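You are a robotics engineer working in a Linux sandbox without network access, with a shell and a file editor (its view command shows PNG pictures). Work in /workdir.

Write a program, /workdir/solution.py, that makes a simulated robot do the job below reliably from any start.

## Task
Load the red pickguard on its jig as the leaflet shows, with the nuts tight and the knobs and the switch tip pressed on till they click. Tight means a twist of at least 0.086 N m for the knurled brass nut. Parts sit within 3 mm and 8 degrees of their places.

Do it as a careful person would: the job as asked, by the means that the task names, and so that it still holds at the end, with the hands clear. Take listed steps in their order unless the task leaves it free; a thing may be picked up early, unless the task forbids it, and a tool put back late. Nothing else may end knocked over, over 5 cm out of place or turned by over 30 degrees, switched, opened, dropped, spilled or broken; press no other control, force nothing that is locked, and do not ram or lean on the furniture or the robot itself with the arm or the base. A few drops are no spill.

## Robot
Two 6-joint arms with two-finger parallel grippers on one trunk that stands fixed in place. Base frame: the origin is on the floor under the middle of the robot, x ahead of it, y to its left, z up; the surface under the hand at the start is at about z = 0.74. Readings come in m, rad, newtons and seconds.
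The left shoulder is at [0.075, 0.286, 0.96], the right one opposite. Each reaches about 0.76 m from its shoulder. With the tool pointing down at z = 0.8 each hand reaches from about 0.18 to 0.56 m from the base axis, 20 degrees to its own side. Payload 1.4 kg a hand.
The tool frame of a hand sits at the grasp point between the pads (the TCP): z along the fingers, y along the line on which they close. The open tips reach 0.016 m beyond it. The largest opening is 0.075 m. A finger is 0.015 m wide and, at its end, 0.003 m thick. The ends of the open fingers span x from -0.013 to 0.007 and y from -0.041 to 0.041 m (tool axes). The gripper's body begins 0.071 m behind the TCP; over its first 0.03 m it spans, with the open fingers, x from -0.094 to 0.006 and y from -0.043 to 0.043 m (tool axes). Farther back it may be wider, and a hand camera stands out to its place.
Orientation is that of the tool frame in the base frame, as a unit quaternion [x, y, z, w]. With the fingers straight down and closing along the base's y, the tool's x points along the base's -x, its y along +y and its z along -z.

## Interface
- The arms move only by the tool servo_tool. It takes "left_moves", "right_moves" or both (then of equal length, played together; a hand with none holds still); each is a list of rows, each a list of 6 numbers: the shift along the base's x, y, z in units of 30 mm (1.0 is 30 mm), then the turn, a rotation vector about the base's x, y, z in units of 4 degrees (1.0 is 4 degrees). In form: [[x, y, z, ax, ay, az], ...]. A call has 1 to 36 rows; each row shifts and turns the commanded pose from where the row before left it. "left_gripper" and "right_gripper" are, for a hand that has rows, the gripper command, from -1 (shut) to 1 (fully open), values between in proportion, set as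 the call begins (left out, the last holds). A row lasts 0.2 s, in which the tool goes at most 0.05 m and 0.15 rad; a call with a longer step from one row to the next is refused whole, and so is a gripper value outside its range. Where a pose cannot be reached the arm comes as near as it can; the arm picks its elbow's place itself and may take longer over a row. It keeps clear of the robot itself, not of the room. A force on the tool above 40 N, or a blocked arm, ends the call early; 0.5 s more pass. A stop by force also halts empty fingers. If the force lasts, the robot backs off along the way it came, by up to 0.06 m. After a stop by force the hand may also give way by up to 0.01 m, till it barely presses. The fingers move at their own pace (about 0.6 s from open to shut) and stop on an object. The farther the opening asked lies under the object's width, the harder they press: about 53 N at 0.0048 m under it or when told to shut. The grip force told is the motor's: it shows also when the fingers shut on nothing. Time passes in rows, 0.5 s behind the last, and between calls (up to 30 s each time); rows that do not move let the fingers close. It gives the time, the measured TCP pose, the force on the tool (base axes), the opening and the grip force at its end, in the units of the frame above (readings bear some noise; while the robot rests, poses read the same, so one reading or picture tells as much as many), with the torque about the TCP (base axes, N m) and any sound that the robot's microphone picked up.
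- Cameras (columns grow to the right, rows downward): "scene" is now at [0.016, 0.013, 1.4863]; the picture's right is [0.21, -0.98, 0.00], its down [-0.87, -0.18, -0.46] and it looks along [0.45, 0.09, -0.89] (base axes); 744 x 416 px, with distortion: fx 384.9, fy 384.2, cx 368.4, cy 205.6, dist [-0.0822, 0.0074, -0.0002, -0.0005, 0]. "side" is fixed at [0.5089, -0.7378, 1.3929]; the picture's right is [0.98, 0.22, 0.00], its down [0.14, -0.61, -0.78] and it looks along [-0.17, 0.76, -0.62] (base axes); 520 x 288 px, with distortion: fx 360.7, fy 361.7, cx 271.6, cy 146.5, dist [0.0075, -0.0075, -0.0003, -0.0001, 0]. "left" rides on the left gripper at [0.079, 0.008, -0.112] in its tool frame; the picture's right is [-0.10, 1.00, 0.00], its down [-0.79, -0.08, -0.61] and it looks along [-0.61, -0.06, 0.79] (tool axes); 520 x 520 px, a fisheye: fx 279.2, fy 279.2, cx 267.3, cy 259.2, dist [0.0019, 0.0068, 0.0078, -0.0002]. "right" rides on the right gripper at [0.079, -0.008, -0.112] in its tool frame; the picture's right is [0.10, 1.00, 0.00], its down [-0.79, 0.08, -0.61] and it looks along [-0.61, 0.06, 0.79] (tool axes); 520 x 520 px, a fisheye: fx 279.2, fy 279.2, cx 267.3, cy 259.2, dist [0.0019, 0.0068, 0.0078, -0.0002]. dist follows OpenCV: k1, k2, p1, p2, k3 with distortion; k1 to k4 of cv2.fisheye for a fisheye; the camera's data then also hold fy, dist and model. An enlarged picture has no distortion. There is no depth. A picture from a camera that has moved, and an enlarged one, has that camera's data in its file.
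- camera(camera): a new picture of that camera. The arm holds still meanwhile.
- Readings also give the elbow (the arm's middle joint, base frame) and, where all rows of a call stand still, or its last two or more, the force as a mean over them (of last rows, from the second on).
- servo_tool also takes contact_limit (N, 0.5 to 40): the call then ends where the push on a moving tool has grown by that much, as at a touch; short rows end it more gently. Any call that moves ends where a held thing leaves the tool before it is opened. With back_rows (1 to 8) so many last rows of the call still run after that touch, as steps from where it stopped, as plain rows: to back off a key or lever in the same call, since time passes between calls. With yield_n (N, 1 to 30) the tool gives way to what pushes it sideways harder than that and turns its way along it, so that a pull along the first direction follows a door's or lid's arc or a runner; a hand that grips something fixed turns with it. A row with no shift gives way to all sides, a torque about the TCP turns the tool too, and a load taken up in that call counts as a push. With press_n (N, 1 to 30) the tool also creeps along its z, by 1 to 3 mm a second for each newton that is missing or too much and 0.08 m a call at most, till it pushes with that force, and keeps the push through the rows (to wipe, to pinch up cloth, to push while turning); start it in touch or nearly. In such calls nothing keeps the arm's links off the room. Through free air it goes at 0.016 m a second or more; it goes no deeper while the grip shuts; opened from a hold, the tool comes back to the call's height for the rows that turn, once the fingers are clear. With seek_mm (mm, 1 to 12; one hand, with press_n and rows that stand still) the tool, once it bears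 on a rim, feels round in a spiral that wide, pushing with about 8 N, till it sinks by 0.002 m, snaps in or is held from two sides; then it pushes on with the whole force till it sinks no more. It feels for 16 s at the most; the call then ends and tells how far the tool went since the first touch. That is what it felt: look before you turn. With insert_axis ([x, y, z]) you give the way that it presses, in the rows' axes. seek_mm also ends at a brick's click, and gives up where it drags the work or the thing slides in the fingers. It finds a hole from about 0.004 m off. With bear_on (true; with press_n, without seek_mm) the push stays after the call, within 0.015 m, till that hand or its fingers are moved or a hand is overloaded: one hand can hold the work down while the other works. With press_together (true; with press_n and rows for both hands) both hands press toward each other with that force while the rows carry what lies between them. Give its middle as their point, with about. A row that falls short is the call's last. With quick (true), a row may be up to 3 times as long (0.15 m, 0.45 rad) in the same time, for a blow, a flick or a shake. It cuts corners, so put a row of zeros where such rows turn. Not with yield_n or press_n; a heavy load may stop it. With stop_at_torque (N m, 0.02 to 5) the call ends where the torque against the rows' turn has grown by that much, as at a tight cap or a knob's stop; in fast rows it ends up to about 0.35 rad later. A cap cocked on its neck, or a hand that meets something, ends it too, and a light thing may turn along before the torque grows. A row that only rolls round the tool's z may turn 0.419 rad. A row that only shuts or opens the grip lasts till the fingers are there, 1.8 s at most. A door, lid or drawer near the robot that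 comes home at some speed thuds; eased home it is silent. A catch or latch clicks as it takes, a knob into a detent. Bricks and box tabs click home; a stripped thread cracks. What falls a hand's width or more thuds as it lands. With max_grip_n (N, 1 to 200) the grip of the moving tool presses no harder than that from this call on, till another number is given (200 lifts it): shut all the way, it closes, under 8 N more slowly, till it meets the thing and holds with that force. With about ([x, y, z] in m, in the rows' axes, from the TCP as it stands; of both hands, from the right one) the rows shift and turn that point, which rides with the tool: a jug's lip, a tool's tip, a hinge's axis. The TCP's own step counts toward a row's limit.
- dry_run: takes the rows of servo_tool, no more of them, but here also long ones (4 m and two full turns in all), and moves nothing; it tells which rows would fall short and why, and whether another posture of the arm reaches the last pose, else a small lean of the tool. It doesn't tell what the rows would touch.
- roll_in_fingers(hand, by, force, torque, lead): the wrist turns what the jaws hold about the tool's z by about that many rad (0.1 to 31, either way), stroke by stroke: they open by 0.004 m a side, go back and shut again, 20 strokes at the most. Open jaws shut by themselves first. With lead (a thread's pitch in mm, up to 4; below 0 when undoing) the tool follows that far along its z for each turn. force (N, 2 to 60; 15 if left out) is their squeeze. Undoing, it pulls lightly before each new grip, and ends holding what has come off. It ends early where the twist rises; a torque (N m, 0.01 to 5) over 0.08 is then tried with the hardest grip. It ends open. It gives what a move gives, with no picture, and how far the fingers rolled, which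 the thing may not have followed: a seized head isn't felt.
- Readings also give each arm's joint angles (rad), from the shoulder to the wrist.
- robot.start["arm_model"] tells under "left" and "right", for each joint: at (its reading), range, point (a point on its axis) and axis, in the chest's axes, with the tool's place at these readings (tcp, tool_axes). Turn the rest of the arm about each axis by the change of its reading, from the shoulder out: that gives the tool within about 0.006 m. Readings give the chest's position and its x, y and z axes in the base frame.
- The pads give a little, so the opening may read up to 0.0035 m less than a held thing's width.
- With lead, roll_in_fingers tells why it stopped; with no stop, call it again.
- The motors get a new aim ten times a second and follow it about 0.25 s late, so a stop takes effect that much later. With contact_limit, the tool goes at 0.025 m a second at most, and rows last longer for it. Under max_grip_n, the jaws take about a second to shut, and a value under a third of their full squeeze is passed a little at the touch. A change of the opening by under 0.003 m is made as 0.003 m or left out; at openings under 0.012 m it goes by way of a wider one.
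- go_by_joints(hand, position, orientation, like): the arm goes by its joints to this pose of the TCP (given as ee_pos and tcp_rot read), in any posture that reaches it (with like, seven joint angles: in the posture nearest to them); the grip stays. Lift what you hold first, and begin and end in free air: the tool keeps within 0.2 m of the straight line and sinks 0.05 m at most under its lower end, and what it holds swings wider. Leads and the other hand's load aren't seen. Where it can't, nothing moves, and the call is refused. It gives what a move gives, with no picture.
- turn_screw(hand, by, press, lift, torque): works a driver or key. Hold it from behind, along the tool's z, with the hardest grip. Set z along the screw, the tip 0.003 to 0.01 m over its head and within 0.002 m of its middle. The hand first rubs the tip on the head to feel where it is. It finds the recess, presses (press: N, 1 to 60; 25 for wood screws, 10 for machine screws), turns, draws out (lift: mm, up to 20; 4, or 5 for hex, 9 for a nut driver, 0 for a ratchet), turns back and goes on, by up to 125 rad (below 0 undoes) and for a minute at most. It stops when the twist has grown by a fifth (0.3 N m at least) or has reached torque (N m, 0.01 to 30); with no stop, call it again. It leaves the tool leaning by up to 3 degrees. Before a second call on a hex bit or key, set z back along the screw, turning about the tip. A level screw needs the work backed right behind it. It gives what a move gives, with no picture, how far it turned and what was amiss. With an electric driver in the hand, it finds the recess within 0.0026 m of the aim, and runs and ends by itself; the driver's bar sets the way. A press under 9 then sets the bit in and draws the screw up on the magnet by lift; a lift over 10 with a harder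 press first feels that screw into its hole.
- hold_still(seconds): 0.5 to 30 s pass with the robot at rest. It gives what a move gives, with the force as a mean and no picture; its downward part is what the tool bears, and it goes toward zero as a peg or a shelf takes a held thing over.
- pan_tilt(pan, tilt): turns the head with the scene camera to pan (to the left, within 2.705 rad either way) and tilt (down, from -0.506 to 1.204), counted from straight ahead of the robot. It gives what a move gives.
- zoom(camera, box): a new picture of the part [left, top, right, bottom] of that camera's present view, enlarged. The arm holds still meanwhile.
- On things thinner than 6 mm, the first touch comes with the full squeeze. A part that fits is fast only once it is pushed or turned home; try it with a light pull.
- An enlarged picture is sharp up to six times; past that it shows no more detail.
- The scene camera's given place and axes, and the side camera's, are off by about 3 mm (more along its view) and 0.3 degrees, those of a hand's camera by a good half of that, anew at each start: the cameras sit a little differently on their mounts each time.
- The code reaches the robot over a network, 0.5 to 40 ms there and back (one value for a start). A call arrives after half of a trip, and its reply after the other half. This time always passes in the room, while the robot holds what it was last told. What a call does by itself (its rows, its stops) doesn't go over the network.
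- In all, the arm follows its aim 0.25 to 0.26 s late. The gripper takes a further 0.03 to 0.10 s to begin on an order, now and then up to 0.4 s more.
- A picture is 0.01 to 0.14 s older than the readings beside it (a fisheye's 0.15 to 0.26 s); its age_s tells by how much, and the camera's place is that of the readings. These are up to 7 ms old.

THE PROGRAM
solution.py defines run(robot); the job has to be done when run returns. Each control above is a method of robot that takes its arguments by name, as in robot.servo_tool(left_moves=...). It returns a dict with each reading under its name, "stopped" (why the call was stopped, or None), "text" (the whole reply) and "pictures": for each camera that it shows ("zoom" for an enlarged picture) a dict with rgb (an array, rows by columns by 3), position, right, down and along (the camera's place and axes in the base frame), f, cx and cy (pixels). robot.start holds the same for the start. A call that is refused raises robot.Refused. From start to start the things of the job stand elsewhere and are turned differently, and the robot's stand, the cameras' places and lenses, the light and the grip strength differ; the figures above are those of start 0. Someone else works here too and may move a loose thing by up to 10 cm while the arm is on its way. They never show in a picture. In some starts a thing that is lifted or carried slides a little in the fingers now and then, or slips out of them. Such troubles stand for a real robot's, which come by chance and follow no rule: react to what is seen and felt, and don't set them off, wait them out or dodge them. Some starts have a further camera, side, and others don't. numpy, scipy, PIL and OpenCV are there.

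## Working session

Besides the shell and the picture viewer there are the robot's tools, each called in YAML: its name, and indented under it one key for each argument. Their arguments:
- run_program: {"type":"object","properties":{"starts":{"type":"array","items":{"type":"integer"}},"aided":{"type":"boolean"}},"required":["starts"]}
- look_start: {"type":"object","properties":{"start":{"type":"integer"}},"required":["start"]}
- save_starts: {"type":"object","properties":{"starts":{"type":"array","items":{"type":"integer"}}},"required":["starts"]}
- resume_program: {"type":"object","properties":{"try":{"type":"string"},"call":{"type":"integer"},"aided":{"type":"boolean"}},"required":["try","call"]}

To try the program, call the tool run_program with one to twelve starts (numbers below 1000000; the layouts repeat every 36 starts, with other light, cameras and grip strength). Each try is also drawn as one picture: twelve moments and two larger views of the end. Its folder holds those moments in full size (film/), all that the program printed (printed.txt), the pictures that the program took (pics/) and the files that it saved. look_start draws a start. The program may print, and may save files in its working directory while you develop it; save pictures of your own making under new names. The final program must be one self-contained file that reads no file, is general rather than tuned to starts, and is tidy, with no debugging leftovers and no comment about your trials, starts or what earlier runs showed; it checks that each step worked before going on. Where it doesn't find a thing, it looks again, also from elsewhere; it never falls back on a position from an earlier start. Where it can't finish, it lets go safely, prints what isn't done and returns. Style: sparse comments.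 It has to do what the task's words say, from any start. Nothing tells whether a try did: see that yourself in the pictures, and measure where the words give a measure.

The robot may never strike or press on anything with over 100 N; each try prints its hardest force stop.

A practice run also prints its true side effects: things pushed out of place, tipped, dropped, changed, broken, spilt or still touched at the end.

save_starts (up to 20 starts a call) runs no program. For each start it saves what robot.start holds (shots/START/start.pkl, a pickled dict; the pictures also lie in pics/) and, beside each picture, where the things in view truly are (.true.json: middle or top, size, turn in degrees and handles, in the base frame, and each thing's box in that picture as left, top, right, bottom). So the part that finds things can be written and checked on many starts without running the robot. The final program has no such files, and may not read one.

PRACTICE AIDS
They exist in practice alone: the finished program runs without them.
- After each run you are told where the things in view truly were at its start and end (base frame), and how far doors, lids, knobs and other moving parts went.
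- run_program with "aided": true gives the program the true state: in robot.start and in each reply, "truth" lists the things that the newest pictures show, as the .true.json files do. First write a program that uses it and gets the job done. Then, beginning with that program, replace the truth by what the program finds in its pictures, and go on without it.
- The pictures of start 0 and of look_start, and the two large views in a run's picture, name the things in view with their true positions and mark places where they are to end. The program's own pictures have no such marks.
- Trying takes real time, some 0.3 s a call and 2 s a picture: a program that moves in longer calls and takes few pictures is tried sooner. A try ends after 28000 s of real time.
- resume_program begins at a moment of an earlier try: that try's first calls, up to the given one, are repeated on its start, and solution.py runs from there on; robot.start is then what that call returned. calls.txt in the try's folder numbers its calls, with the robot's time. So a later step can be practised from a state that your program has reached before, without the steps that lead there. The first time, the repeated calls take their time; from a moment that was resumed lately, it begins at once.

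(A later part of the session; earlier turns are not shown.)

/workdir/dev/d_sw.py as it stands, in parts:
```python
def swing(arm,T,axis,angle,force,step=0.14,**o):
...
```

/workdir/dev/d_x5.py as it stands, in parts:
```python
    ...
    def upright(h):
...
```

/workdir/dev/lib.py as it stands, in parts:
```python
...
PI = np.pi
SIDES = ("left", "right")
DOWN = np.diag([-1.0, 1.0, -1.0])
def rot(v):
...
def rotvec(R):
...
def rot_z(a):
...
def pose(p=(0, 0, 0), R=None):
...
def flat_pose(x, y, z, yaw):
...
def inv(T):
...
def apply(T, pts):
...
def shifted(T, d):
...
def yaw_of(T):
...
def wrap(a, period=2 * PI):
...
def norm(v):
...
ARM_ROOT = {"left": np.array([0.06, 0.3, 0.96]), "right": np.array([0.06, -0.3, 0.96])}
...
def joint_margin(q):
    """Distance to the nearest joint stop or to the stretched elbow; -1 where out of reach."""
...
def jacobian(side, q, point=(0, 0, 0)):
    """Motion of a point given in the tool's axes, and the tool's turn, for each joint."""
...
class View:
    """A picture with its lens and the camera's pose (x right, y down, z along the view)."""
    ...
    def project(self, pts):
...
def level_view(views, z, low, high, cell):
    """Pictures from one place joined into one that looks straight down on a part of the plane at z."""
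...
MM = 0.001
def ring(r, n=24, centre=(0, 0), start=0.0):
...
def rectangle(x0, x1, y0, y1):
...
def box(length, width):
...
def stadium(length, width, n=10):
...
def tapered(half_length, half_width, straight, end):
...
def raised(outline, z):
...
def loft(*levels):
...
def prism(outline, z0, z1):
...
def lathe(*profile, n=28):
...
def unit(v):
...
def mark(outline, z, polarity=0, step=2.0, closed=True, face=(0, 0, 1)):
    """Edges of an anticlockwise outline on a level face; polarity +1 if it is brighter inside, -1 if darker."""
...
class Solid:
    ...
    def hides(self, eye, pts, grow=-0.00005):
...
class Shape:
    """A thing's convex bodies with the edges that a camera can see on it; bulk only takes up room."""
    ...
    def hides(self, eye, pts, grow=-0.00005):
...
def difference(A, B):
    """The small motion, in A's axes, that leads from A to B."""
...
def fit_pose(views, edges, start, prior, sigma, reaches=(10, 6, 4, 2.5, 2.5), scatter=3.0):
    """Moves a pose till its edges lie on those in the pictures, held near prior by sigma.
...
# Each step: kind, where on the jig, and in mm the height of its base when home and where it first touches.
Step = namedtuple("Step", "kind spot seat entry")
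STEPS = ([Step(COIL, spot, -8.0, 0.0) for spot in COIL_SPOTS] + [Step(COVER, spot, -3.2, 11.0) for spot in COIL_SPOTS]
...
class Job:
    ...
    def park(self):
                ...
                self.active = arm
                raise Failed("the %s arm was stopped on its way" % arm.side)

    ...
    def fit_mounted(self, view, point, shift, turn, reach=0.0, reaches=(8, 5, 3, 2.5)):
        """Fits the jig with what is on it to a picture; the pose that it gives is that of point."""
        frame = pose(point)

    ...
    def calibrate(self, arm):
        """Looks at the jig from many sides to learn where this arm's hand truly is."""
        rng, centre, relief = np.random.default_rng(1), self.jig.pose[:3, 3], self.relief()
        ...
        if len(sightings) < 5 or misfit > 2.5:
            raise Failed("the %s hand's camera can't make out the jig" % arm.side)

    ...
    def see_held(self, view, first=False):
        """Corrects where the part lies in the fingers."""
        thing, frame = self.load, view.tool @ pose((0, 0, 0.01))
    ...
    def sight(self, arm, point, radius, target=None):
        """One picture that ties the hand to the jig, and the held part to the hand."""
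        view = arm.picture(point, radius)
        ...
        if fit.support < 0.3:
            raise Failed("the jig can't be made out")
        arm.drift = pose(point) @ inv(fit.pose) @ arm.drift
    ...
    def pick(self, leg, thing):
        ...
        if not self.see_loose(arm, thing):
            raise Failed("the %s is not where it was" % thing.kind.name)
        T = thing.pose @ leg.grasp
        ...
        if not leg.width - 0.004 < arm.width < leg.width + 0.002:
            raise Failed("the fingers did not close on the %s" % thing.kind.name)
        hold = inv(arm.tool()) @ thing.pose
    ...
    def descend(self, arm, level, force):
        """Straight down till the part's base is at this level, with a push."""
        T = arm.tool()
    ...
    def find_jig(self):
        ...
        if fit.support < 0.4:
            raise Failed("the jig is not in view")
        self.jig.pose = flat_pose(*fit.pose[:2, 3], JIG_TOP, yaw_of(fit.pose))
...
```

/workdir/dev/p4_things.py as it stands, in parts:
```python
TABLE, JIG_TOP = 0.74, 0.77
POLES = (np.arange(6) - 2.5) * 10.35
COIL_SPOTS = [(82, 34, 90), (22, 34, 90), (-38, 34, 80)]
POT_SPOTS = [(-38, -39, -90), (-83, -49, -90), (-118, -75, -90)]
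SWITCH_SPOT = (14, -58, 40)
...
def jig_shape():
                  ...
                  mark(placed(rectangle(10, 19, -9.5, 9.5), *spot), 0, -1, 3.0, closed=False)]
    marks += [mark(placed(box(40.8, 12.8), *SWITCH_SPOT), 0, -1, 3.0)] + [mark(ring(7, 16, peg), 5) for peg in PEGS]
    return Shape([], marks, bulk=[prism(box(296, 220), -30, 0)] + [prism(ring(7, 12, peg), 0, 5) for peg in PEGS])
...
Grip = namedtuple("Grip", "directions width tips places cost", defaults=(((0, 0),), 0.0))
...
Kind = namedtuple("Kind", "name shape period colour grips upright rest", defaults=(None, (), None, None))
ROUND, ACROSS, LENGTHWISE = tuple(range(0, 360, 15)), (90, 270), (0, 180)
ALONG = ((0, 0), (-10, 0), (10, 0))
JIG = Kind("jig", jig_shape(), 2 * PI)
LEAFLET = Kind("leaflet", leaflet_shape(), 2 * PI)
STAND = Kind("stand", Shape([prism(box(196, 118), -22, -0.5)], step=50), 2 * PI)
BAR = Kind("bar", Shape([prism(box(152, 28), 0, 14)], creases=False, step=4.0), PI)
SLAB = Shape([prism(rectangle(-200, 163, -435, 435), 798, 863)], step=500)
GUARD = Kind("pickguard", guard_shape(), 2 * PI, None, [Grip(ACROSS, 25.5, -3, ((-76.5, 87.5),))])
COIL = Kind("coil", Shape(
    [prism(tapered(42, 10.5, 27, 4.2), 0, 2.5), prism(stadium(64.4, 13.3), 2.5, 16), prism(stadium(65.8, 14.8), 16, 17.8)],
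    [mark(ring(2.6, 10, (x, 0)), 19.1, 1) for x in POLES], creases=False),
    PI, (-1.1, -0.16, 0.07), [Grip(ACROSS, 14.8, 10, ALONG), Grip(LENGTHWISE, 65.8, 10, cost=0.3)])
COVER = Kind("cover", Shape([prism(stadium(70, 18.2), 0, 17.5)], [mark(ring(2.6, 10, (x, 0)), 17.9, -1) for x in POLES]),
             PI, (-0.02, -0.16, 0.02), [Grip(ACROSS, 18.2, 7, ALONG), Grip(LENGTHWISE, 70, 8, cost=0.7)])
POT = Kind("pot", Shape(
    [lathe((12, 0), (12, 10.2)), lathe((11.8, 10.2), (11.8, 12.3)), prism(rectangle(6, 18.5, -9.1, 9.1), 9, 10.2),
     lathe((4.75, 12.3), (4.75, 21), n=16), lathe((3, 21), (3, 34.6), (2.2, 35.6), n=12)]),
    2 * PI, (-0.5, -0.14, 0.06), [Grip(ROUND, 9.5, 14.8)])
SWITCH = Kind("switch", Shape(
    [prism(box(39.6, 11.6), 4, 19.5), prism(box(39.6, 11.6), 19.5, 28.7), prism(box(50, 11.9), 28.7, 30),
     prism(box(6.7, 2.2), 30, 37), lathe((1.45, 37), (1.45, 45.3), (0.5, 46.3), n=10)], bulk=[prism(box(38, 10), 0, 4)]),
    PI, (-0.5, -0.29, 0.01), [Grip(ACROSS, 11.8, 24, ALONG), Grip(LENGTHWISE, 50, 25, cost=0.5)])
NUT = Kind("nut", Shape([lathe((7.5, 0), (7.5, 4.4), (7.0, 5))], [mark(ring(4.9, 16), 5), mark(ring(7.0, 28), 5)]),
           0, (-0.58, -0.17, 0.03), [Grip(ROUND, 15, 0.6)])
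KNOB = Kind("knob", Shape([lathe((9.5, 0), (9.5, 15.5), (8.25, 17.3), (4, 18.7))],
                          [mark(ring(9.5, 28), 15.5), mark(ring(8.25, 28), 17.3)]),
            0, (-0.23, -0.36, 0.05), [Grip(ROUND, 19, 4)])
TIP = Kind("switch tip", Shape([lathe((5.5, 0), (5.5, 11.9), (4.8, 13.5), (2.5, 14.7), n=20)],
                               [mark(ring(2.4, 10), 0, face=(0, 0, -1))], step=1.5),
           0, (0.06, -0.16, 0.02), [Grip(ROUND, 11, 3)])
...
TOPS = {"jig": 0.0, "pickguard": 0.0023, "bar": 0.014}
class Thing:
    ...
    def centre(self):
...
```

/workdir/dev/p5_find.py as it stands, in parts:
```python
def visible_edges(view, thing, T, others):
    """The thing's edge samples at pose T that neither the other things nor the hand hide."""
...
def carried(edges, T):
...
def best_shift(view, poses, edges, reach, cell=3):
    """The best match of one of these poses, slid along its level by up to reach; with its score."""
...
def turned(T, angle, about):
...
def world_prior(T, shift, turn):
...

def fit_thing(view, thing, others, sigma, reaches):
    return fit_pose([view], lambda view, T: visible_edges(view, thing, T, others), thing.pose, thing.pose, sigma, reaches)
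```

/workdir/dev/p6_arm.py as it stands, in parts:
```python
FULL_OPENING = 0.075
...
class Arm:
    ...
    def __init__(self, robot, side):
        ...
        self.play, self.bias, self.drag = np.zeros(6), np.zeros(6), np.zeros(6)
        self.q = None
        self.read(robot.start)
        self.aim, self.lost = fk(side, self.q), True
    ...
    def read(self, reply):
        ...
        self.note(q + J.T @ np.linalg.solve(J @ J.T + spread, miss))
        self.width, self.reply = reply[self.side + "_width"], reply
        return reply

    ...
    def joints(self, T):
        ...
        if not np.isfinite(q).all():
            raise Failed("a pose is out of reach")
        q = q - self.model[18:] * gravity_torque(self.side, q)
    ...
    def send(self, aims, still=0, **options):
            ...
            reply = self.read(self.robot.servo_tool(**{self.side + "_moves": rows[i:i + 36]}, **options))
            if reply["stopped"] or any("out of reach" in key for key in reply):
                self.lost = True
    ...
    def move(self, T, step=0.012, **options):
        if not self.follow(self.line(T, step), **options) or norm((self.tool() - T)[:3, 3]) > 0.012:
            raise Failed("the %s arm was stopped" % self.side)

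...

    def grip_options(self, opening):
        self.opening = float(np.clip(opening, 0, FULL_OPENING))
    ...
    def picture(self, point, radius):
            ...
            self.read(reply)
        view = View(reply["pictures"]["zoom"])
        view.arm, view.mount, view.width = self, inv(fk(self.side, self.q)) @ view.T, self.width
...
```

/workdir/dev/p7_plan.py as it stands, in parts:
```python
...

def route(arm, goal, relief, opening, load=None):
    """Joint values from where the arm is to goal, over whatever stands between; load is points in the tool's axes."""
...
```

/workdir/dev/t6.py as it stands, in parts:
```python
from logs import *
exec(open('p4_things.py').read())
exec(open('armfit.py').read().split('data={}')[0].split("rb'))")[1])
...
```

View /workdir/pics/a.png

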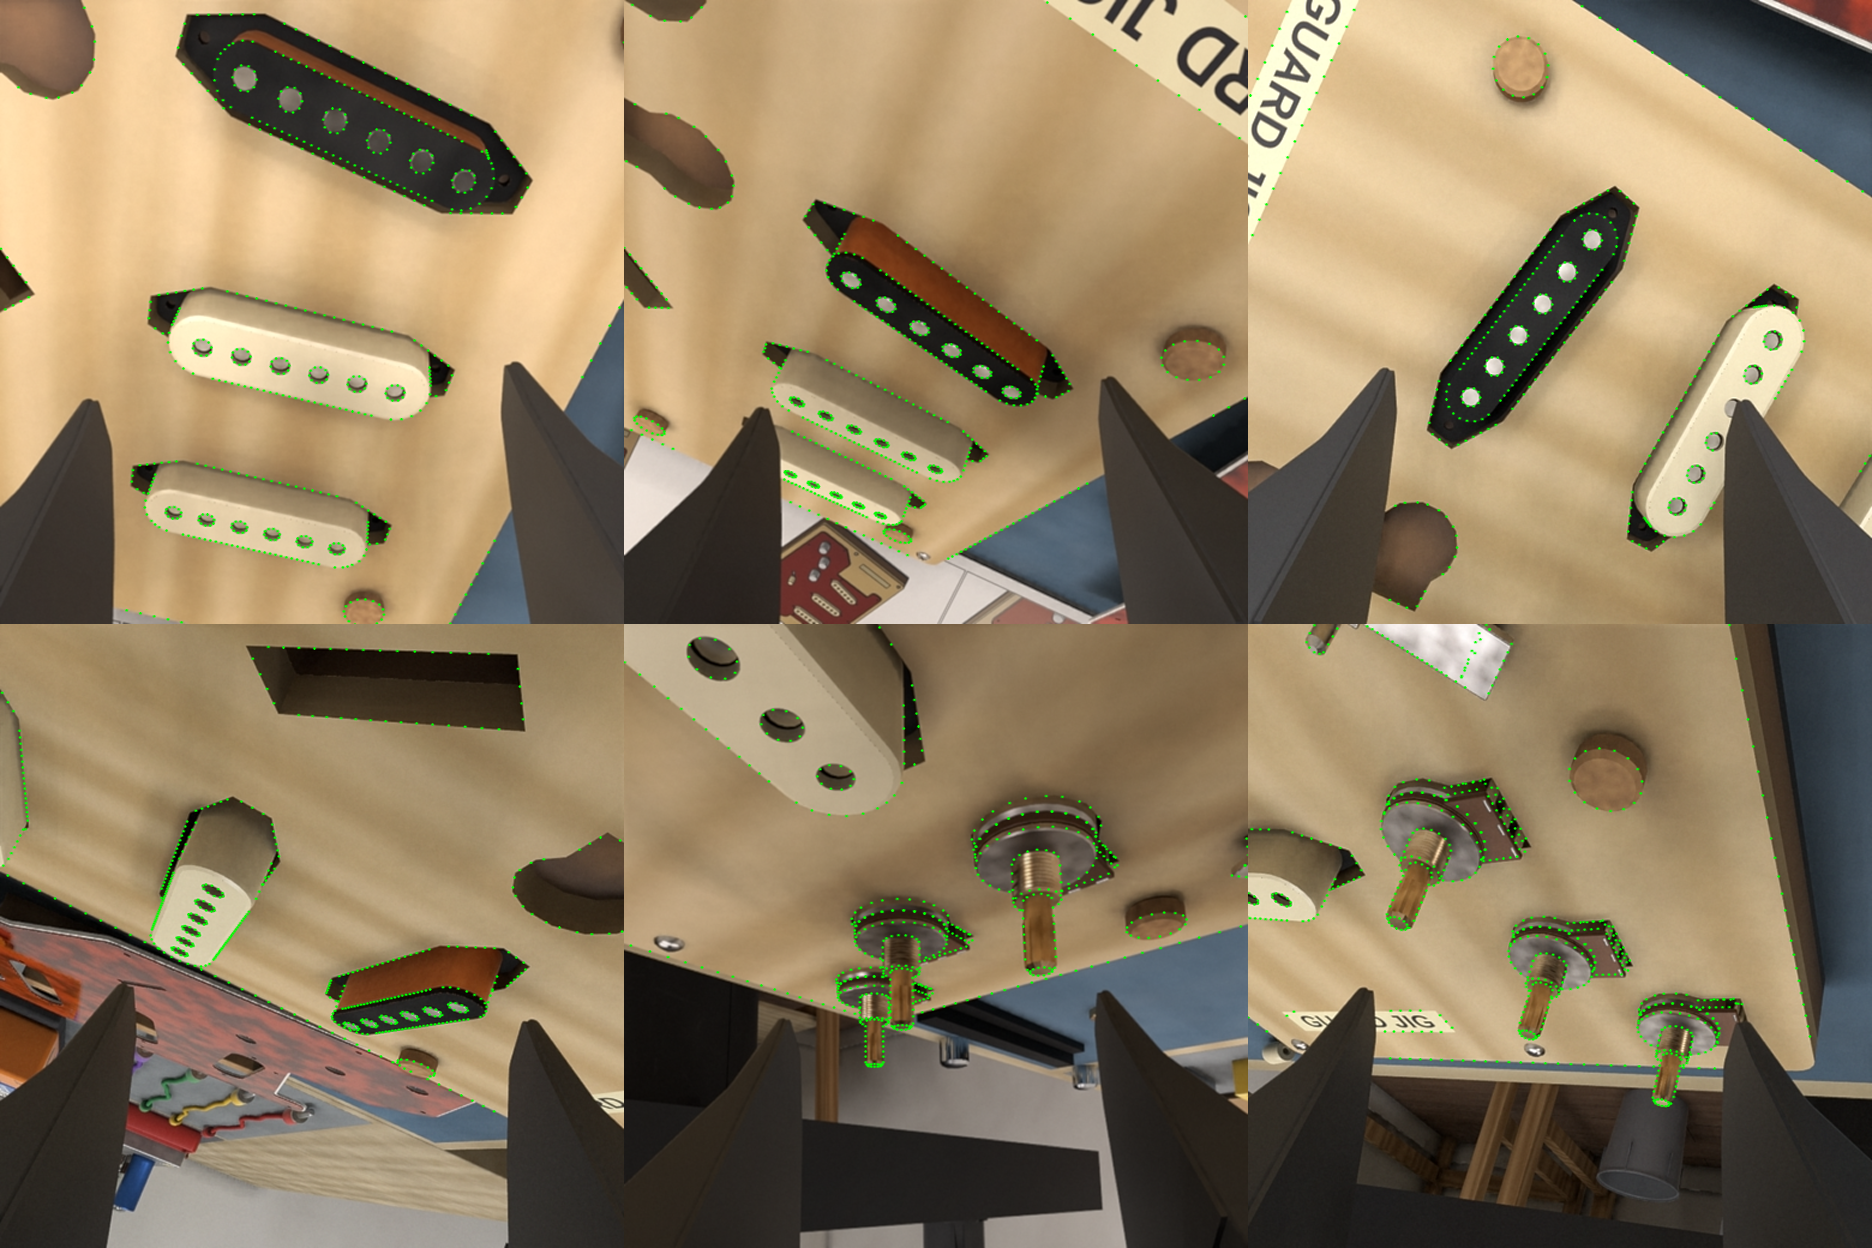

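```bash
cd /workdir/dev; python - <<'E'
s=open('p4_things.py').read()
s=s.replace("* 10.35","* 10.4").replace("box(40.8, 12.8)","box(40.9, 13)")
a=s.index('COIL = Kind'); b=s.index('NUT = Kind')
s=s[:a]+'''COIL = Kind("coil", Shape(
    [prism(tapered(42, 10.5, 27, 4.2), 0, 2.5), prism(stadium(64.8, 13.2), 2.5, 16.6), prism(stadium(65.3, 13.6), 16.6, 18)],
    [mark(ring(2.65, 10, (x, 0)), 18.7, 1) for x in POLES], creases=False),
    PI, (-1.1, -0.16, 0.07), [Grip(ACROSS, 14, 10, ALONG), Grip(LENGTHWISE, 65.6, 10, cost=0.3)])
COVER = Kind("cover", Shape(
    [loft((stadium(70.7, 18.6), 0), (stadium(70.7, 18.6), 17), (stadium(68.7, 16.6), 18.05))],
    [mark(ring(2.57, 10, (x, 0)), 18.05, -1) for x in POLES]),
    PI, (-0.02, -0.16, 0.02), [Grip(ACROSS, 18.4, 8, ALONG), Grip(LENGTHWISE, 70.4, 8, cost=0.7)])
POT = Kind("pot", Shape(
    [lathe((11.8, 0), (11.8, 10.6)), lathe((11.7, 10.6), (11.7, 13.5)), prism(rectangle(6, 18.4, -9.4, 9.4), 8.3, 10.6),
     lathe((4.7, 13.5), (4.7, 21.6), n=16), lathe((2.9, 21.6), (2.9, 34.9), (2.2, 36), n=12)]),
    2 * PI, (-0.5, -0.14, 0.06), [Grip(ROUND, 9.5, 15)])
SWITCH = Kind("switch", Shape(
    [prism(box(39.7, 11.9), 4, 19.5), prism(box(39.7, 11.9), 19.5, 28.9), prism(box(49.9, 12), 28.9, 29.7),
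     prism(box(6.7, 2), 29.7, 36.8), lathe((1.4, 36.8), (1.4, 45.1), (0.5, 45.7), n=10)], bulk=[prism(box(38, 10), 0, 4)]),
    PI, (-0.5, -0.29, 0.01), [Grip(ACROSS, 12, 24, ALONG), Grip(LENGTHWISE, 50, 25, cost=0.5)])
'''+s[b:]
open('p4_things.py','w').write(s)

s=open('p6_arm.py').read()
s=s.replace('''        self.q = None
        self.read(robot.start)''','''        self.q, self.heard, self.wood = None, "", None
        self.read(robot.start)''')
s=s.replace('''        self.width, self.reply = reply[self.side + "_width"], reply
''','''        self.width, self.twist = reply[self.side + "_width"], reply[self.side + "_moment"][2]
        self.heard += reply.get("heard") or ""
        self.reply = reply
''')
s=s.replace('''    def grip_options(''','''    def swing(self, T, axis, angle, force=0.0, step=0.14):
        """Turns the tool from pose T about a vertical axis while it bears down; tells whether it got there."""
        speeds = np.ones(int(abs(angle) / step) + 1 + (abs(angle) > 0.5))
        speeds[[0, -1]] = 0.6
        path = [self.joints(turned(T, a, axis)) for a in angle * np.cumsum(speeds) / speeds.sum()]
        push = [jacobian(self.side, q, apply(inv(T), axis))[2] * -force / STIFFNESS for q in path]
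        return self.follow(path, push if force else None)

    def steady_twist(self):
        twists = [self.twist]
        for _ in range(3):
            self.send([], still=1)
            twists.append(self.twist)
        return np.mean(twists)

    def grip_options(''')
open('p6_arm.py','w').write(s)

s=open('p7_plan.py').read()
s=s.replace('''def route(''','''def longest_stroke(arms, axis, width, relief, near):
    """The arm, first pose and angle of the longest clockwise turn of the fingertips about a point."""
    angles, options = np.arange(0, -4 * PI, -0.07), []
    for lean in np.radians([0, 12, 22, 32, 42]):
        first = finger_pose(axis, 0.0, lean)
        tools = np.array([turned(first, a, axis) for a in angles])
        for arm in arms:
            free = np.isfinite(ease(arm, tools, width, relief, 0.006)) & (joint_margin(arm.rough_joints(tools)) > 0.07)
            for start, end in np.flatnonzero(np.diff(np.r_[0, free, 0])).reshape(-1, 2):
                angle = angles[start] - angles[end - 1]
                options.append((angle - 1.5 * lean + 0.4 * (arm is near), arm, tools[start], angle))
    if not options or max(option[3] for option in options) < 0.8:
        raise Failed("no hand can turn the nut")
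    return max(options, key=lambda option: option[0])[1:]


def route(''')
open('p7_plan.py','w').write(s)
E
cat > p8_job.py <<'E'


# The bench's corners from the jig's middle. Beside it stand other people's things, behind it the wall.
BENCH_LOW, BENCH_HIGH = np.array([-0.225, -0.425]), np.array([0.35, 0.4])
NEIGHBOURS, WALL = 0.07, 0.365

# Each step: kind, where on the jig, and in mm the height of its base when home and where it first touches.
Step = namedtuple("Step", "kind spot seat entry")
STEPS = ([Step(COIL, spot, -8.0, 0.0) for spot in COIL_SPOTS] + [Step(COVER, spot, -5.0, 10.3) for spot in COIL_SPOTS]
         + [Step(POT, spot, -8.0, 0.0) for spot in POT_SPOTS] + [Step(SWITCH, SWITCH_SPOT, -24.0, 0.0)]
         + [Step(GUARD, (0, 0, 0), 5.0, 28.0)] + [Step(NUT, spot, 13.0, 28.0) for spot in POT_SPOTS]
         + [Step(KNOB, spot, 13.7, 28.0) for spot in POT_SPOTS] + [Step(TIP, SWITCH_SPOT, 13.5, 21.7)])
GUARD_TOP = 0.0073
TIGHT = 0.16


def above(T, height):
    return shifted(T, [0, 0, height])


class Bench:
    """What is known of the things on the bench, and the ways of looking at them."""

    def __init__(self, robot):
        self.robot = robot
        self.arms = [Arm(robot, side) for side in SIDES]
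        self.active, self.load, self.hold = None, None, None
        self.loose, self.mounted, self.fixtures = [], [], {}

    def things(self):
        return self.mounted + self.loose + list(self.fixtures.values())

    def relief(self, *without):
        return Relief(self.ground, [thing for thing in self.things() if thing not in without and thing is not self.load])

    def missing(self):
        names = [step.kind.name for step in STEPS[len(self.mounted) - 1:]]
        for thing in self.loose:
            names.remove(thing.name)
        return names

    def park(self):
        arm = self.active
        if arm:
            arm.drift = np.eye(4)
            if not arm.follow(route(arm, PARKED[arm.side], self.relief(), arm.opening)):
                raise Failed("the %s arm was stopped on its way" % arm.side)
            self.active = None

    def travel(self, arm, T, opening=None):
        if self.active is not arm:
            self.park()
            self.active = arm
        load = apply(self.hold, self.load.shape.corners) if self.load else None
        widest = arm.width if self.load else max(arm.opening, opening or 0)
        path = route(arm, arm.joints(T), self.relief(), widest, load)
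        if not arm.follow(path, still=3, **({} if opening is None else arm.grip_options(opening))):
            raise Failed("the %s arm was stopped on its way" % arm.side)

    def scene_view(self, middle=None, zoom=4.0):
        if middle is None:
            view = self.wide = View(self.robot.camera(camera="scene")["pictures"]["scene"])
        else:
            size = np.array([self.wide.w, self.wide.h])
            middle = np.clip(middle, size / zoom / 2, size - size / zoom / 2)
            frame = np.r_[middle - size / zoom / 2, middle + size / zoom / 2]
            view = View(self.robot.zoom(camera="scene", box=frame.tolist())["pictures"]["zoom"])
        view.T = self.scene_error @ view.T
        return view

    def find_jig(self):
        self.jig, self.scene_error = Thing(JIG, flat_pose(0.45, 0.1, JIG_TOP, 0)), np.eye(4)
        for pan in (0.15, -0.3, 0.6):
            self.robot.pan_tilt(pan=pan, tilt=1.05)
            flat = level_view([self.scene_view()], JIG_TOP, (0.1, -0.5), (0.85, 0.7), 0.0015)
            start = best_shift(flat, [turned(self.jig.pose, a, self.jig.centre()) for a in np.arange(-5, 6) * 0.03],
                               lambda *_: JIG.shape.edges, 0.35, 2)[1]
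            views = [self.scene_view(self.wide.project(apply(start, [dx, 0, 0])), 4.4) for dx in (-0.08, 0.08)]
            fit = fit_pose(views, lambda *_: JIG.shape.edges, start, start, [0.01] * 3 + [0.008, 0.008, 0.03], (16, 12, 8, 5, 3, 2.5))
            if fit.support > 0.4:
                break
        else:
            raise Failed("the jig is not in view")
        self.wood = wood_tone(self.wide, Thing(JIG, fit.pose))
        self.jig.pose = flat_pose(*fit.pose[:2, 3], JIG_TOP, yaw_of(fit.pose))
        self.scene_error = self.jig.pose @ inv(fit.pose)
        self.mounted = [self.jig]
        self.low, self.high = self.jig.pose[:2, 3] + BENCH_LOW, self.jig.pose[:2, 3] + BENCH_HIGH
        self.ground = np.full(MAP_SIZE, TABLE + NEIGHBOURS, np.float32)
        self.ground[:, map_cells(self.low)[1]:map_cells(self.high)[1]] = TABLE
        self.ground[map_cells(self.jig.pose[:2, 3] + WALL)[0]:] = TABLE + 1.0

    def bench_views(self):
        """Enlarged pictures from the head that together show the whole bench."""
        wide = self.scene_view()
        grid = np.mgrid[self.low[0]:self.high[0] + 0.04:0.02, self.low[1] - 0.03:self.high[1] + 0.04:0.02].reshape(2, -1).T
        uv = wide.project(raised(grid[grid[:, 0] > SLAB_HIGH[0] + 0.02], TABLE))
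        tile, views = np.array([wide.w, wide.h]) / 4 - 14, []
        for row in np.arange(uv[:, 1].min(), uv[:, 1].max(), tile[1]):
            band = uv[(uv[:, 1] > row - 8) & (uv[:, 1] < row + tile[1] + 8), 0]
            views += [self.scene_view(np.array([column, row]) + tile / 2) for column in np.arange(band.min(), band.max(), tile[0])]
        return views

    def find_large(self, flat, kind, place, turns, reach):
        thing = Thing(kind, self.jig.pose @ pose(place))
        tries = [turned(thing.pose, a, thing.pose[:3, 3]) for a in turns]
        thing.pose = best_shift(flat, tries, lambda view, T: visible_edges(view, thing, T, self.things()), reach, 2)[1]
        fit = fit_thing(flat, thing, self.things(), world_prior(thing.pose, [0.005, 0.005, 0.0005], [0.002, 0.002, 0.05]), (6, 4, 2.5, 2.5))
        thing.pose = fit.pose
        return thing, fit.support

    def survey(self):
        """Finds all that is not on the jig anew, with the head's camera."""
        self.park()
        views, self.loose = self.bench_views(), []
        flat = level_view(views, TABLE, self.low - 0.03, self.high + 0.05, 0.001)
        for name in ("leaflet", "bar"):
            self.fixtures.pop(name, None)
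        if GUARD.name in self.missing():
            guard, support = self.find_large(flat, GUARD, (0, 0.15, -0.0085), np.arange(-20, 21) * 0.03, 0.3)
            if support > 0.4:
                self.loose.append(guard)
                self.fixtures["stand"] = Thing(STAND, guard.pose)
        self.fixtures["leaflet"] = self.find_large(flat, LEAFLET, (0.18, 0, -0.03), np.arange(-8, 9) * 0.02, 0.16)[0]
        bar, support = self.find_large(flat, BAR, (-0.12, -0.24, -0.03), np.arange(0, PI, 0.04), 0.15)
        if support > 0.3:
            self.fixtures["bar"] = bar
        self.search(views, self.low, self.high, self.wood)

    def search(self, views, low, high, wood):
        for support in [None] + [thing for thing in self.things() if thing.name in TOPS]:
            corners = np.array([low, high]) if support is None else apply(support.pose, support.shape.corners)[:, :2]
            start, end = np.maximum(low, corners.min(0)), np.minimum(high, corners.max(0))
            if self.missing() and (end - start > 0.01).all():
                self.loose += find_parts(views, start, end, self.missing(), self.things(), wood, support)

    def viewpoints(self, arm, points, line):
        """For each point a random tool pose whose camera sees it along line, and which of these poses are safe."""
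        rng, relief, n = np.random.default_rng(1), self.relief(), len(points)
        turns = Rotation.from_euler("ZYZ", rng.uniform([-PI, 0, -PI], [PI, 0.9, PI], (n, 3))).as_matrix() @ DOWN
        tools = np.tile(np.eye(4), (n, 1, 1))
        tools[:, :3, :3] = turns
        tools[:, :3, 3] = points - np.einsum("nij,nj->ni", turns, CAMERA_PLACE + np.outer(rng.uniform(0.2, 0.3, n), line))
        q = arm.rough_joints(tools)
        keep = np.flatnonzero((joint_margin(q) > 0.12) & (q[:, 2] > 0.9) & (turns[:, 2] @ line < -0.55))
        return tools, keep[(relief.room(tools[keep], FULL_OPENING, 25) > 0.04) & (slab_gap(arm, tools[keep], FULL_OPENING) > 0.03)]

    def look_round(self):
        """Looks for missing parts with the hands' cameras, first where the head can't see."""
        relief, eye, line = self.relief(), self.wide.T[:3, 3], np.array([-0.26, 0, 0.97])
        patch = np.mgrid[-0.05:0.06:0.02, -0.06:0.07:0.02, 0:1].reshape(3, -1).T
        places = []
        for x in np.linspace(self.low[0] + 0.055, self.high[0] - 0.06, 4):
            for y in np.linspace(self.low[1] + 0.07, self.high[1] - 0.07, 6):
                pts = patch + [x, y, TABLE]
                hidden = SLAB.hides(eye, pts)
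                for thing in self.fixtures.values():
                    hidden |= thing.shape.hides(apply(inv(thing.pose), eye), apply(inv(thing.pose), pts))
                if np.mean(relief.height(pts, 1) < TABLE + 0.05) > 0.3:
                    places.append((np.mean(hidden & (relief.height(pts, 1) < TABLE + 0.002)) < 0.15, x, y))
        for _, x, y in sorted(places):
            if not self.missing():
                return
            point = np.array([x, y, TABLE])
            arm = min(self.arms, key=lambda arm: norm(ARM_ROOT[arm.side] - point))
            tools, keep = self.viewpoints(arm, np.tile(point, (3000, 1)), line)
            if len(keep):
                steep = np.linalg.norm(tools[keep, :3, :3] @ line - [-0.1, 0, -1], axis=1)
                self.travel(arm, tools[keep[(steep + 0.05 * np.abs(arm.rough_joints(tools[keep])[:, 5])).argmin()]], FULL_OPENING)
                self.search([arm.picture(point, 0.125)], np.maximum(self.low, point[:2] - 0.1),
                            np.minimum(self.high, point[:2] + 0.1), arm.wood)

    def fit_mounted(self, view, point, shift, turn, reach=0.0, reaches=(18, 12, 8, 5, 3, 2.5)):
        """Fits the jig with what is on it to a picture; the pose that it gives is that of point."""
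        frame = start = pose(point)
        samples = np.vstack([carried(visible_edges(view, thing, thing.pose, self.things()), inv(frame) @ thing.pose)
                             for thing in self.mounted])
        if reach:
            tries = [above(turned(frame, a, point), h) for a in np.arange(-2, 3) * turn / 2 for h in (-0.7 * reach, 0, 0.7 * reach)]
            start = best_shift(view, tries, lambda *_: samples, 2.2 * reach, 4)[1]
        return fit_pose([view], lambda *_: samples, frame if start is None else start, frame, [shift] * 3 + [turn] * 3, reaches)

    def calibrate(self, arm):
        """Looks at the jig from many sides to learn where this arm's hand truly is."""
        points = self.jig.pose[:3, 3] + np.random.default_rng(2).uniform([-0.1, -0.07, 0], [0.06, 0.07, 0], (3000, 3))
        tools, keep = self.viewpoints(arm, points, np.array([-0.48, 0, 0.88]))
        q = arm.rough_joints(tools)
        chosen = [keep[np.abs(q[keep, 4:]).sum(1).argmin()]]
        while len(chosen) < 9:
            gaps = np.linalg.norm((q[keep, None] - q[chosen]) * [3, 1.5, 1, 1, 1, 0.7], axis=-1).min(1)
            chosen.append(keep[gaps.argmax()])
        sightings, woods, here = [], [], q[chosen[0]]
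        while chosen:
            i = chosen.pop(int(np.abs(q[chosen] - here).max(1).argmin()))
            here = q[i]
            try:
                self.travel(arm, tools[i], FULL_OPENING)
            except Failed:
                continue
            view = arm.picture(points[i], 0.12)
            sure = len(sightings) >= 3
            fit = self.fit_mounted(view, points[i], 0.03, 0.03 if sure else 0.11, 0.006 if sure else 0.018)
            if fit.support > 0.45 and fit.count > 80:
                spread = np.linalg.inv(fit.info + np.eye(6)) + np.diag([0.0003] * 3 + [0.0015] * 3) ** 2
                sightings.append((view, inv(view.T) @ fit.pose, pose(points[i]), np.linalg.inv(np.linalg.cholesky(spread))))
                woods.append(wood_tone(view, self.jig))
                misfit = arm.calibrate(sightings)
        if len(sightings) < 5 or misfit > 2.5:
            raise Failed("the %s hand's camera can't make out the jig" % arm.side)
        arm.wood = np.median(woods, 0)

    def see_loose(self, arm, thing, reach=0.014):
        """Looks at a thing from above and corrects its pose."""
        view, others = arm.picture(thing.centre(), thing.shape.radius + reach + 0.006), self.things()
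        if thing.kind.period > PI and thing.kind is not GUARD:
            groups = np.arange(-1, 23).reshape(-1, 3) * PI / 12
        else:
            groups = [(-0.06, 0, 0.06) if thing.kind.period else (0,)]
        starts = [best_shift(view, [turned(thing.pose, a, thing.centre()) for a in group],
                             lambda view, T: visible_edges(view, thing, T, others), reach) for group in groups]
        fits = [fit_thing(view, thing, others, world_prior(T, [0.005, 0.005, 0.001], [0.006, 0.006, 0.1]), (10, 7, 5, 3, 2.5), T)
                for _, T in sorted(starts, key=lambda pair: -pair[0])[:3] if T is not None]
        fit = max(fits, key=lambda fit: fit.support, default=None)
        if fit is None or fit.support < 0.33:
            raise Failed("the %s is not where it was" % thing.name)
        thing.pose = fit.pose

    def see_held(self, view, wide=False):
        """Corrects where the part lies in the fingers."""
        thing, frame = self.load, view.tool @ pose((0, 0, 0.01))
        inner = inv(frame) @ view.tool @ self.hold

        def edges(view, T):
            return carried(visible_edges(view, thing, T @ inner, self.things()), inner)

        fit = fit_pose([view], edges, frame, frame, [0.0007] * 3 + [0.02] * 3, (18, 13, 9, 6, 4, 2.5) if wide else (8, 5, 3, 2.5))
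        thing.pose = fit.pose @ inner
        self.hold = inv(view.tool) @ thing.pose
        return fit

    def refit(self, view, thing):
        """Corrects the place and heading of a part that stands on the jig, within the play that it has there."""
        sigma = world_prior(thing.pose, [0.0005, 0.0005, 0.00005], [0.0005, 0.0005, 0.02])
        fit = fit_thing(view, thing, self.things(), sigma, (6, 4, 3, 2.5))
        if fit.support > 0.4 and fit.count > 50 and norm(fit.pose[:2, 3] - thing.seat[:2, 3]) < 0.0015:
            thing.pose = fit.pose

    def sight(self, arm, point, radius, target=None, wide=False):
        """One picture that ties the hand to the jig, and the held part to the hand."""
        view = arm.picture(point, radius)
        if self.load:
            self.load.pose = view.tool @ self.hold
        fit = self.fit_mounted(view, point, 0.002, 0.004)
        if fit.support < 0.3:
            fit = self.fit_mounted(view, point, 0.004, 0.004, 0.004)
        if fit.support < 0.3:
            raise Failed("the jig can't be made out")
        arm.drift = pose(point) @ inv(fit.pose) @ arm.drift
        arm.place_view(view)
        if self.load:
            self.see_held(view, wide)
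        if target:
            self.refit(view, target)
        return view
E
cat > p9_job.py <<'E'


class Job(Bench):
    """The handling of the parts."""

    def free_spots(self, kind, relief, turns, count=16):
        pts = np.mgrid[self.low[0] + 0.035:self.high[0] - 0.15:0.01, self.low[1] + 0.075:self.high[1] - 0.07:0.01].reshape(2, -1).T
        cells = map_cells(pts)
        room = cv2.distanceTransform((relief.heights < TABLE + 0.002).astype(np.uint8), cv2.DIST_L2, 5)[cells[:, 0], cells[:, 1]] * CELL
        room = np.minimum(room, 0.06) * (pts[:, 0] > SLAB_HIGH[0] + 0.05) - np.linalg.norm(kind.shape.corners[:, :2], axis=1).max()
        spots = []
        while room.max() > 0.005 and len(spots) < count:
            spots.append(pts[room.argmax()])
            room[np.linalg.norm(pts - spots[-1], axis=1) < 0.07] = 0
        return np.array([flat_pose(x, y, TABLE, a) for x, y in spots for a in turns]).reshape(-1, 4, 4)

    def plan(self, thing, step, seat):
        """The next carry that brings a part nearer to its seat; one that lies is first stood up."""
        kind, relief = thing.kind, self.relief(thing, self.beneath(seat))
        grasps = upright_grasps(kind)
        spots = self.free_spots(kind, relief, np.arange(0, kind.period or 0.1, PI / 12 if kind.period == PI else PI / 6))
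        if kind.upright:
            tilts = np.radians([0, -8, 8, -15, 15])
            leaning = [pose((0, 0, -(kind.upright.shape.corners @ R[2]).min() - 0.0015), R)
                       for R in (rot(tilt * unit(rotvec(kind.rest[:3, :3]))) for tilt in tilts)]
            places = self.free_spots(kind.upright, relief, np.arange(0, 2 * PI, PI / 9), 9)
            goals = (places[:, None] @ leaning).reshape(-1, 4, 4) @ inv(kind.rest)
            costs = np.tile(4 * tilts ** 2, len(places))[:, None]
            leg = plan_legs(self.arms, grasps, thing.pose, goals, spots, relief, lambda arm: costs)
            return leg._replace(goal=above(leg.goal, 0.0015)) if leg and leg.final else leg
        spare = max(0.0, 1 - step.seat - min(grip.tips for grip in kind.grips)) * MM
        goals = np.array([seat @ pose((0, 0, spare), rot_z(a)) for a in np.arange(0, 2 * PI - 0.01, kind.period or PI / 12)])

        def room_to_turn(arm):
            return 0.4 * np.maximum(1.2 - np.nan_to_num(arm.rough_joints(goals[:, None] @ grasps.poses)[..., 5]), 0)

        leg = plan_legs(self.arms, grasps, thing.pose, goals, spots, relief, room_to_turn if kind is NUT else None)
        return leg._replace(goal=above(leg.goal, -spare)) if leg and leg.final else leg

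    def pick(self, leg, thing):
        """Tells whether the part was picked up; not if it lies otherwise than was planned for."""
        arm, planned = leg.arm, thing.pose
        arm.drift = np.eye(4)
        self.travel(arm, above(thing.pose @ leg.grasp, HOVER), gape(leg.width))
        self.see_loose(arm, thing)
        if (np.abs(difference(planned, thing.pose)) > [0.008] * 3 + [0.2] * 3).any():
            return False
        T = thing.pose @ leg.grasp
        if leg.width > 0.06:
            clear = apply(thing.pose, thing.shape.corners)[:, 2].max() - hand_in(T[None], 0)[0, :, 2].min() + 0.004
            arm.move(above(T, clear))
            arm.settle(above(T, clear))
            self.see_loose(arm, thing, 0.005)
            T = thing.pose @ leg.grasp
            arm.settle(above(T, clear), within=0.0007)
        arm.move(above(T, 0.004), 0.008)
        arm.move(T)
        arm.settle(T)
        arm.grip(0)
        if not leg.width - 0.004 < arm.width < leg.width + 0.002:
            raise Failed("the fingers did not close on the %s" % thing.name)
        hold = inv(arm.tool()) @ thing.pose
        self.load, self.hold = thing, shifted(hold, [0, inv(leg.grasp)[1, 3] - hold[1, 3], 0])
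        arm.move(above(arm.tool(), HOVER), still=2)
        self.see_held(arm.picture(apply(arm.tool() @ self.hold, thing.shape.centre), thing.shape.radius + 0.008), True)
        return True

    def let_go(self, arm):
        if self.load:
            self.load.pose = arm.tool() @ self.hold
        arm.follow([arm.q])
        arm.grip(arm.width + 0.011)
        self.load = None
        arm.move(above(arm.tool(), HOVER), 0.008, still=2)

    def set_down(self, arm, goal):
        thing = self.load
        self.travel(arm, above(goal, HOVER) @ inv(self.hold))
        arm.move(above(goal, 0.003) @ inv(self.hold), 0.008)
        arm.follow(arm.line(above(goal, -0.002) @ inv(self.hold), 0.003))
        self.let_go(arm)
        thing.pose = flat_pose(*thing.pose[:2, 3], TABLE, yaw_of(thing.pose))

    def stand_up(self, arm, goal):
        lying_thing, kind = self.load, self.load.kind
        self.load, self.hold = Thing(kind.upright, lying_thing.pose @ kind.rest), self.hold @ kind.rest
        self.loose[self.loose.index(lying_thing)] = self.load
        self.set_down(arm, goal @ kind.rest)

    def descend(self, arm, level, force):
        """Straight down till the part's base is at this level, with a push."""
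        T = arm.tool()
        depth = (T @ self.hold)[2, 3] - level
        path = [arm.joints(above(T, -d)) for d in np.linspace(0, depth, int(abs(depth) / 0.003) + 3)[1:]]
        push = np.outer(np.linspace(0, 1, len(path)), arm.yielding([0, 0, -force], self.hold[:3, 3]))
        if not arm.follow(path, push, still=2):
            raise Failed("the %s arm was stopped" % arm.side)

    def beneath(self, seat):
        """The part that one with this seat goes onto."""
        near = [thing for thing in self.mounted[1:] if thing.kind is not GUARD and norm(thing.pose[:2, 3] - seat[:2, 3]) < 0.005]
        return near[0] if near else None

    def insert(self, arm, step, seat):
        """Brings the held part into its pocket or onto the part beneath; gives where its seat proved to be."""
        thing, depth, target = self.load, (step.entry - step.seat) * MM, self.beneath(seat)
        relative = inv(target.seat) @ seat if target else None
        reach, radius = thing.shape.radius if thing.kind.period else 0.0, thing.shape.radius + 0.035
        goal = above(seat, depth)
        self.travel(arm, above(goal, 0.02) @ inv(self.hold))
        arm.move(above(goal, 0.009) @ inv(self.hold), still=2)
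        self.sight(arm, goal[:3, 3], radius, target, True)
        for offset in (0, 0.5, -0.5, 0, 1.0, -1.0, 1.6, -1.6, 0):
            arm.settle(goal, self.hold, 0.0008, reach, 0.003)
            view = self.sight(arm, goal[:3, 3], radius, target)
            seat = target.pose @ relative if target else seat
            goal = above(seat, depth)
            aim = shifted(goal, unit((goal[:3, 3] - view.T[:3, 3]) * [1, 1, 0]) * offset * MM)
            arm.settle(aim, self.hold, 0.0004, reach, 0.002, 8)
            if arm.feel(aim, self.hold, reach, 0.002):
                self.descend(arm, *((seat[2, 3] + 0.002, 0.0) if thing.kind is NUT else (seat[2, 3] - 0.001, 1.5)))
                drift = arm.drift
                self.sight(arm, goal[:3, 3], radius)
                if thing.kind is not NUT:
                    arm.drift = drift
                if goal[2, 3] - thing.pose[2, 3] > min(0.6 * depth, depth - 0.005):
                    return seat
            arm.move(above(goal, 0.005) @ inv(self.hold))
        raise Failed("the %s does not go into its place" % thing.name)

    def press(self, arm):
        """Pushes the held part on, harder and harder, till it clicks."""
        for force in (5, 9, 13, 17, 21, 26, 31):
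            if "snap" in arm.heard or "click" in arm.heard:
                return
            self.descend(arm, (arm.tool() @ self.hold)[2, 3] - 0.002, force)
        if "snap" not in arm.heard and "click" not in arm.heard:
            raise Failed("the %s does not click" % self.load.name)

    def screw(self, arm, seat):
        """Starts the held nut on its thread, then turns it stroke by stroke till it is tight."""
        nut, axis = self.load, np.r_[seat[:2, 3], JIG_TOP + GUARD_TOP + 0.002]
        arm.feel(above(seat, -0.002), self.hold, 0.0, 0.002, 6)
        T, angles = arm.tool(), -0.07 * np.arange(1, 50)
        tools = np.array([turned(T, a, axis) for a in angles])
        free = np.isfinite(ease(arm, tools, 0.015, self.relief(self.beneath(seat)), 0.006)) & (joint_margin(arm.rough_joints(tools)) > 0.07)
        arm.swing(T, axis, angles[max(0, np.r_[free, False].argmin() - 1)], 4.0)
        self.let_go(arm)
        nut.pose = seat
        arm, first, angle = longest_stroke(self.arms, axis, 0.015, self.relief(nut, self.beneath(seat)), arm)
        self.travel(arm, above(first, HOVER), 0.027)
        arm.move(above(first, 0.003))
        chunks, earlier = int(np.ceil(angle / 0.42)), []
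        for _ in range(int(60 / angle) + 2):
            arm.settle(first, reach=0.0)
            view = self.sight(arm, axis, 0.04)
            nut.pose = fit_thing(view, nut, self.things(), [0.0004, 0.0004, 0.003] + [0.01] * 3, (14, 9, 5, 3)).pose
            arm.settle(first, within=0.0007, reach=0.0)
            arm.grip(0)
            if not 0.011 < arm.width < 0.017:
                raise Failed("the fingers did not close on the nut")
            T, twists = above(first, (arm.tool() - first)[2, 3]), np.full(chunks, np.nan)
            usual = np.nan_to_num(np.nanmedian(earlier, 0), nan=0.1) if len(earlier) > 1 else np.full(chunks, 0.1)
            for i in range(chunks):
                if not arm.swing(turned(T, -i * angle / chunks, axis), axis, -angle / chunks, 4.0):
                    break
                twists[i] = arm.twist
                if arm.twist > usual[i] + TIGHT and arm.steady_twist() > usual[i] + TIGHT:
                    return arm
            earlier.append(twists)
            arm.follow([arm.q])
            arm.grip(0.027)
            back = wrap(yaw_of(first) - yaw_of(arm.tool()) - angle / 2) + angle / 2
            arm.swing(above(turned(first, -back, axis), 0.002), axis, back)
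        raise Failed("the nut does not get tight")

    def lay_guard(self, arm, seat):
        point, inner = apply(seat, [-0.04, 0.02, 0.02]), pose((-0.03, -0.02, 0))
        self.travel(arm, above(seat, 0.045) @ inv(self.hold))
        self.sight(arm, point, 0.2, wide=True)
        for height, within in ((0.034, 0.001), (0.027, 0.0006), (0.017, 0.0006), (0.012, 0.0004)):
            arm.move(above(seat, height) @ inv(self.hold), 0.004, still=2)
            self.sight(arm, point, 0.2)
            arm.settle(above(seat, height) @ inner, self.hold @ inner, within, 0.1)
            self.sight(arm, point, 0.2)
        arm.move(above(seat, -0.002) @ inv(self.hold), 0.002, still=2)
        self.sight(arm, point, 0.2)

    def check_seated(self, arm, thing, seat):
        """Looks at the part that was just let go, and counts it as done if it sits in its place."""
        thing.pose = thing.seat = seat
        view = self.sight(arm, seat[:3, 3], thing.shape.radius + 0.035)
        fit = fit_thing(view, thing, self.things(), [0.001, 0.001, 0.002] + [0.03] * 3, (14, 9, 5, 3, 2.5))
        miss = difference(seat, fit.pose)
        if fit.support < 0.3 or norm(miss[:3]) > 0.0025 or norm(miss[3:5]) > 0.08:
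            thing.pose = fit.pose
            raise Failed("the %s does not sit in its place" % thing.name)
        thing.pose = above(seat, miss[2] * (not thing.kind.period or thing.kind is GUARD))
        self.refit(view, thing)
        self.loose.remove(thing)
        self.mounted.append(thing)

    def mount(self, arm, step, seat):
        thing, arm.heard = self.load, ""
        if step.kind is GUARD:
            self.lay_guard(arm, seat)
        else:
            seat = self.insert(arm, step, seat)
        if step.kind is NUT:
            arm = self.screw(arm, seat)
            seat = above(seat, GUARD_TOP - step.seat * MM)
        elif step.kind in (KNOB, TIP):
            self.press(arm)
        self.let_go(arm)
        self.check_seated(arm, thing, seat)

    def do(self, step):
        seat = self.jig.pose @ flat_pose(step.spot[0] * MM, step.spot[1] * MM, step.seat * MM, np.radians(step.spot[2]))
        handled = None
        for _ in range(8):
            parts = sorted((thing for thing in self.loose if thing.name == step.kind.name),
                           key=lambda thing: (thing is not handled, thing.pose[0, 3]))
            plans = ((thing, self.plan(thing, step, seat)) for thing in parts)
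            handled, leg = next((pair for pair in plans if pair[1]), (None, None))
            if leg is None:
                raise Failed("the %s is %s" % (step.kind.name, "out of reach" if parts else "not to be found"))
            if not self.pick(leg, handled):
                continue
            if not leg.final:
                self.set_down(leg.arm, leg.goal)
            elif handled.kind.upright:
                self.stand_up(leg.arm, leg.goal)
            else:
                return self.mount(leg.arm, step, leg.goal)
        raise Failed("the %s can't be brought to the jig" % step.kind.name)

    def free_hand(self):
        """Puts down what the hand still holds, and takes the hand up."""
        arm = self.active
        if arm is None:
            return
        arm.resync()
        if self.load and arm.width > 0.004 and "left the tool" not in str(arm.stop):
            arm.move(above(arm.tool(), 0.02), 0.006)
            relief = self.relief()
            spots = self.free_spots(self.load.kind, relief, np.arange(0, 2 * PI, PI / 12))
            costs = ease(arm, spots @ inv(self.hold), arm.width, relief) if len(spots) else [np.inf]
            if np.isfinite(min(costs)):
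                return self.set_down(arm, spots[np.argmin(costs)])
            raise Failed("there is no room to put the %s down" % self.load.name)
        self.load = None
        self.let_go(arm)

    def prepare(self):
        for arm in self.arms:
            arm.follow(eased(arm.q, PARKED[arm.side], arm.side))
        self.find_jig()
        self.survey()
        for arm in self.arms:
            self.calibrate(arm)
        self.look_round()

    def work(self):
        self.prepare()
        failures = 0
        while len(self.mounted) <= len(STEPS):
            try:
                if failures:
                    self.free_hand()
                    self.survey()
                    self.look_round()
                self.do(STEPS[len(self.mounted) - 1])
                failures = 0
            except (Failed, self.robot.Refused) as failure:
                print("Trouble:", failure)
                failures += 1
                if failures > 2:
                    raise
        self.park()
E
python - <<'E'
s=open('/workdir/dev/p5_find.py').read()
s=s.replace('''def fit_thing(view, thing, others, sigma, reaches):
    return fit_pose([view], lambda view, T: visible_edges(view, thing, T, others), thing.pose, thing.pose, sigma, reaches)''','''def fit_thing(view, thing, others, sigma, reaches, start=None):
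    start = thing.pose if start is None else start
    return fit_pose([view], lambda view, T: visible_edges(view, thing, T, others), start, start, sigma, reaches)''')
open('/workdir/dev/p5_find.py','w').write(s)
s=open('/workdir/dev/p6_arm.py').read()
s=s.replace('''        self.q, self.heard, self.wood = None, "", None''','''        self.q, self.heard, self.stop, self.wood = None, "", None, None''')
s=s.replace('''            if reply["stopped"] or any(''','''            self.stop = reply["stopped"]
            if self.stop or any(''')
open('/workdir/dev/p6_arm.py','w').write(s)
E
```

```text
(no output)
```

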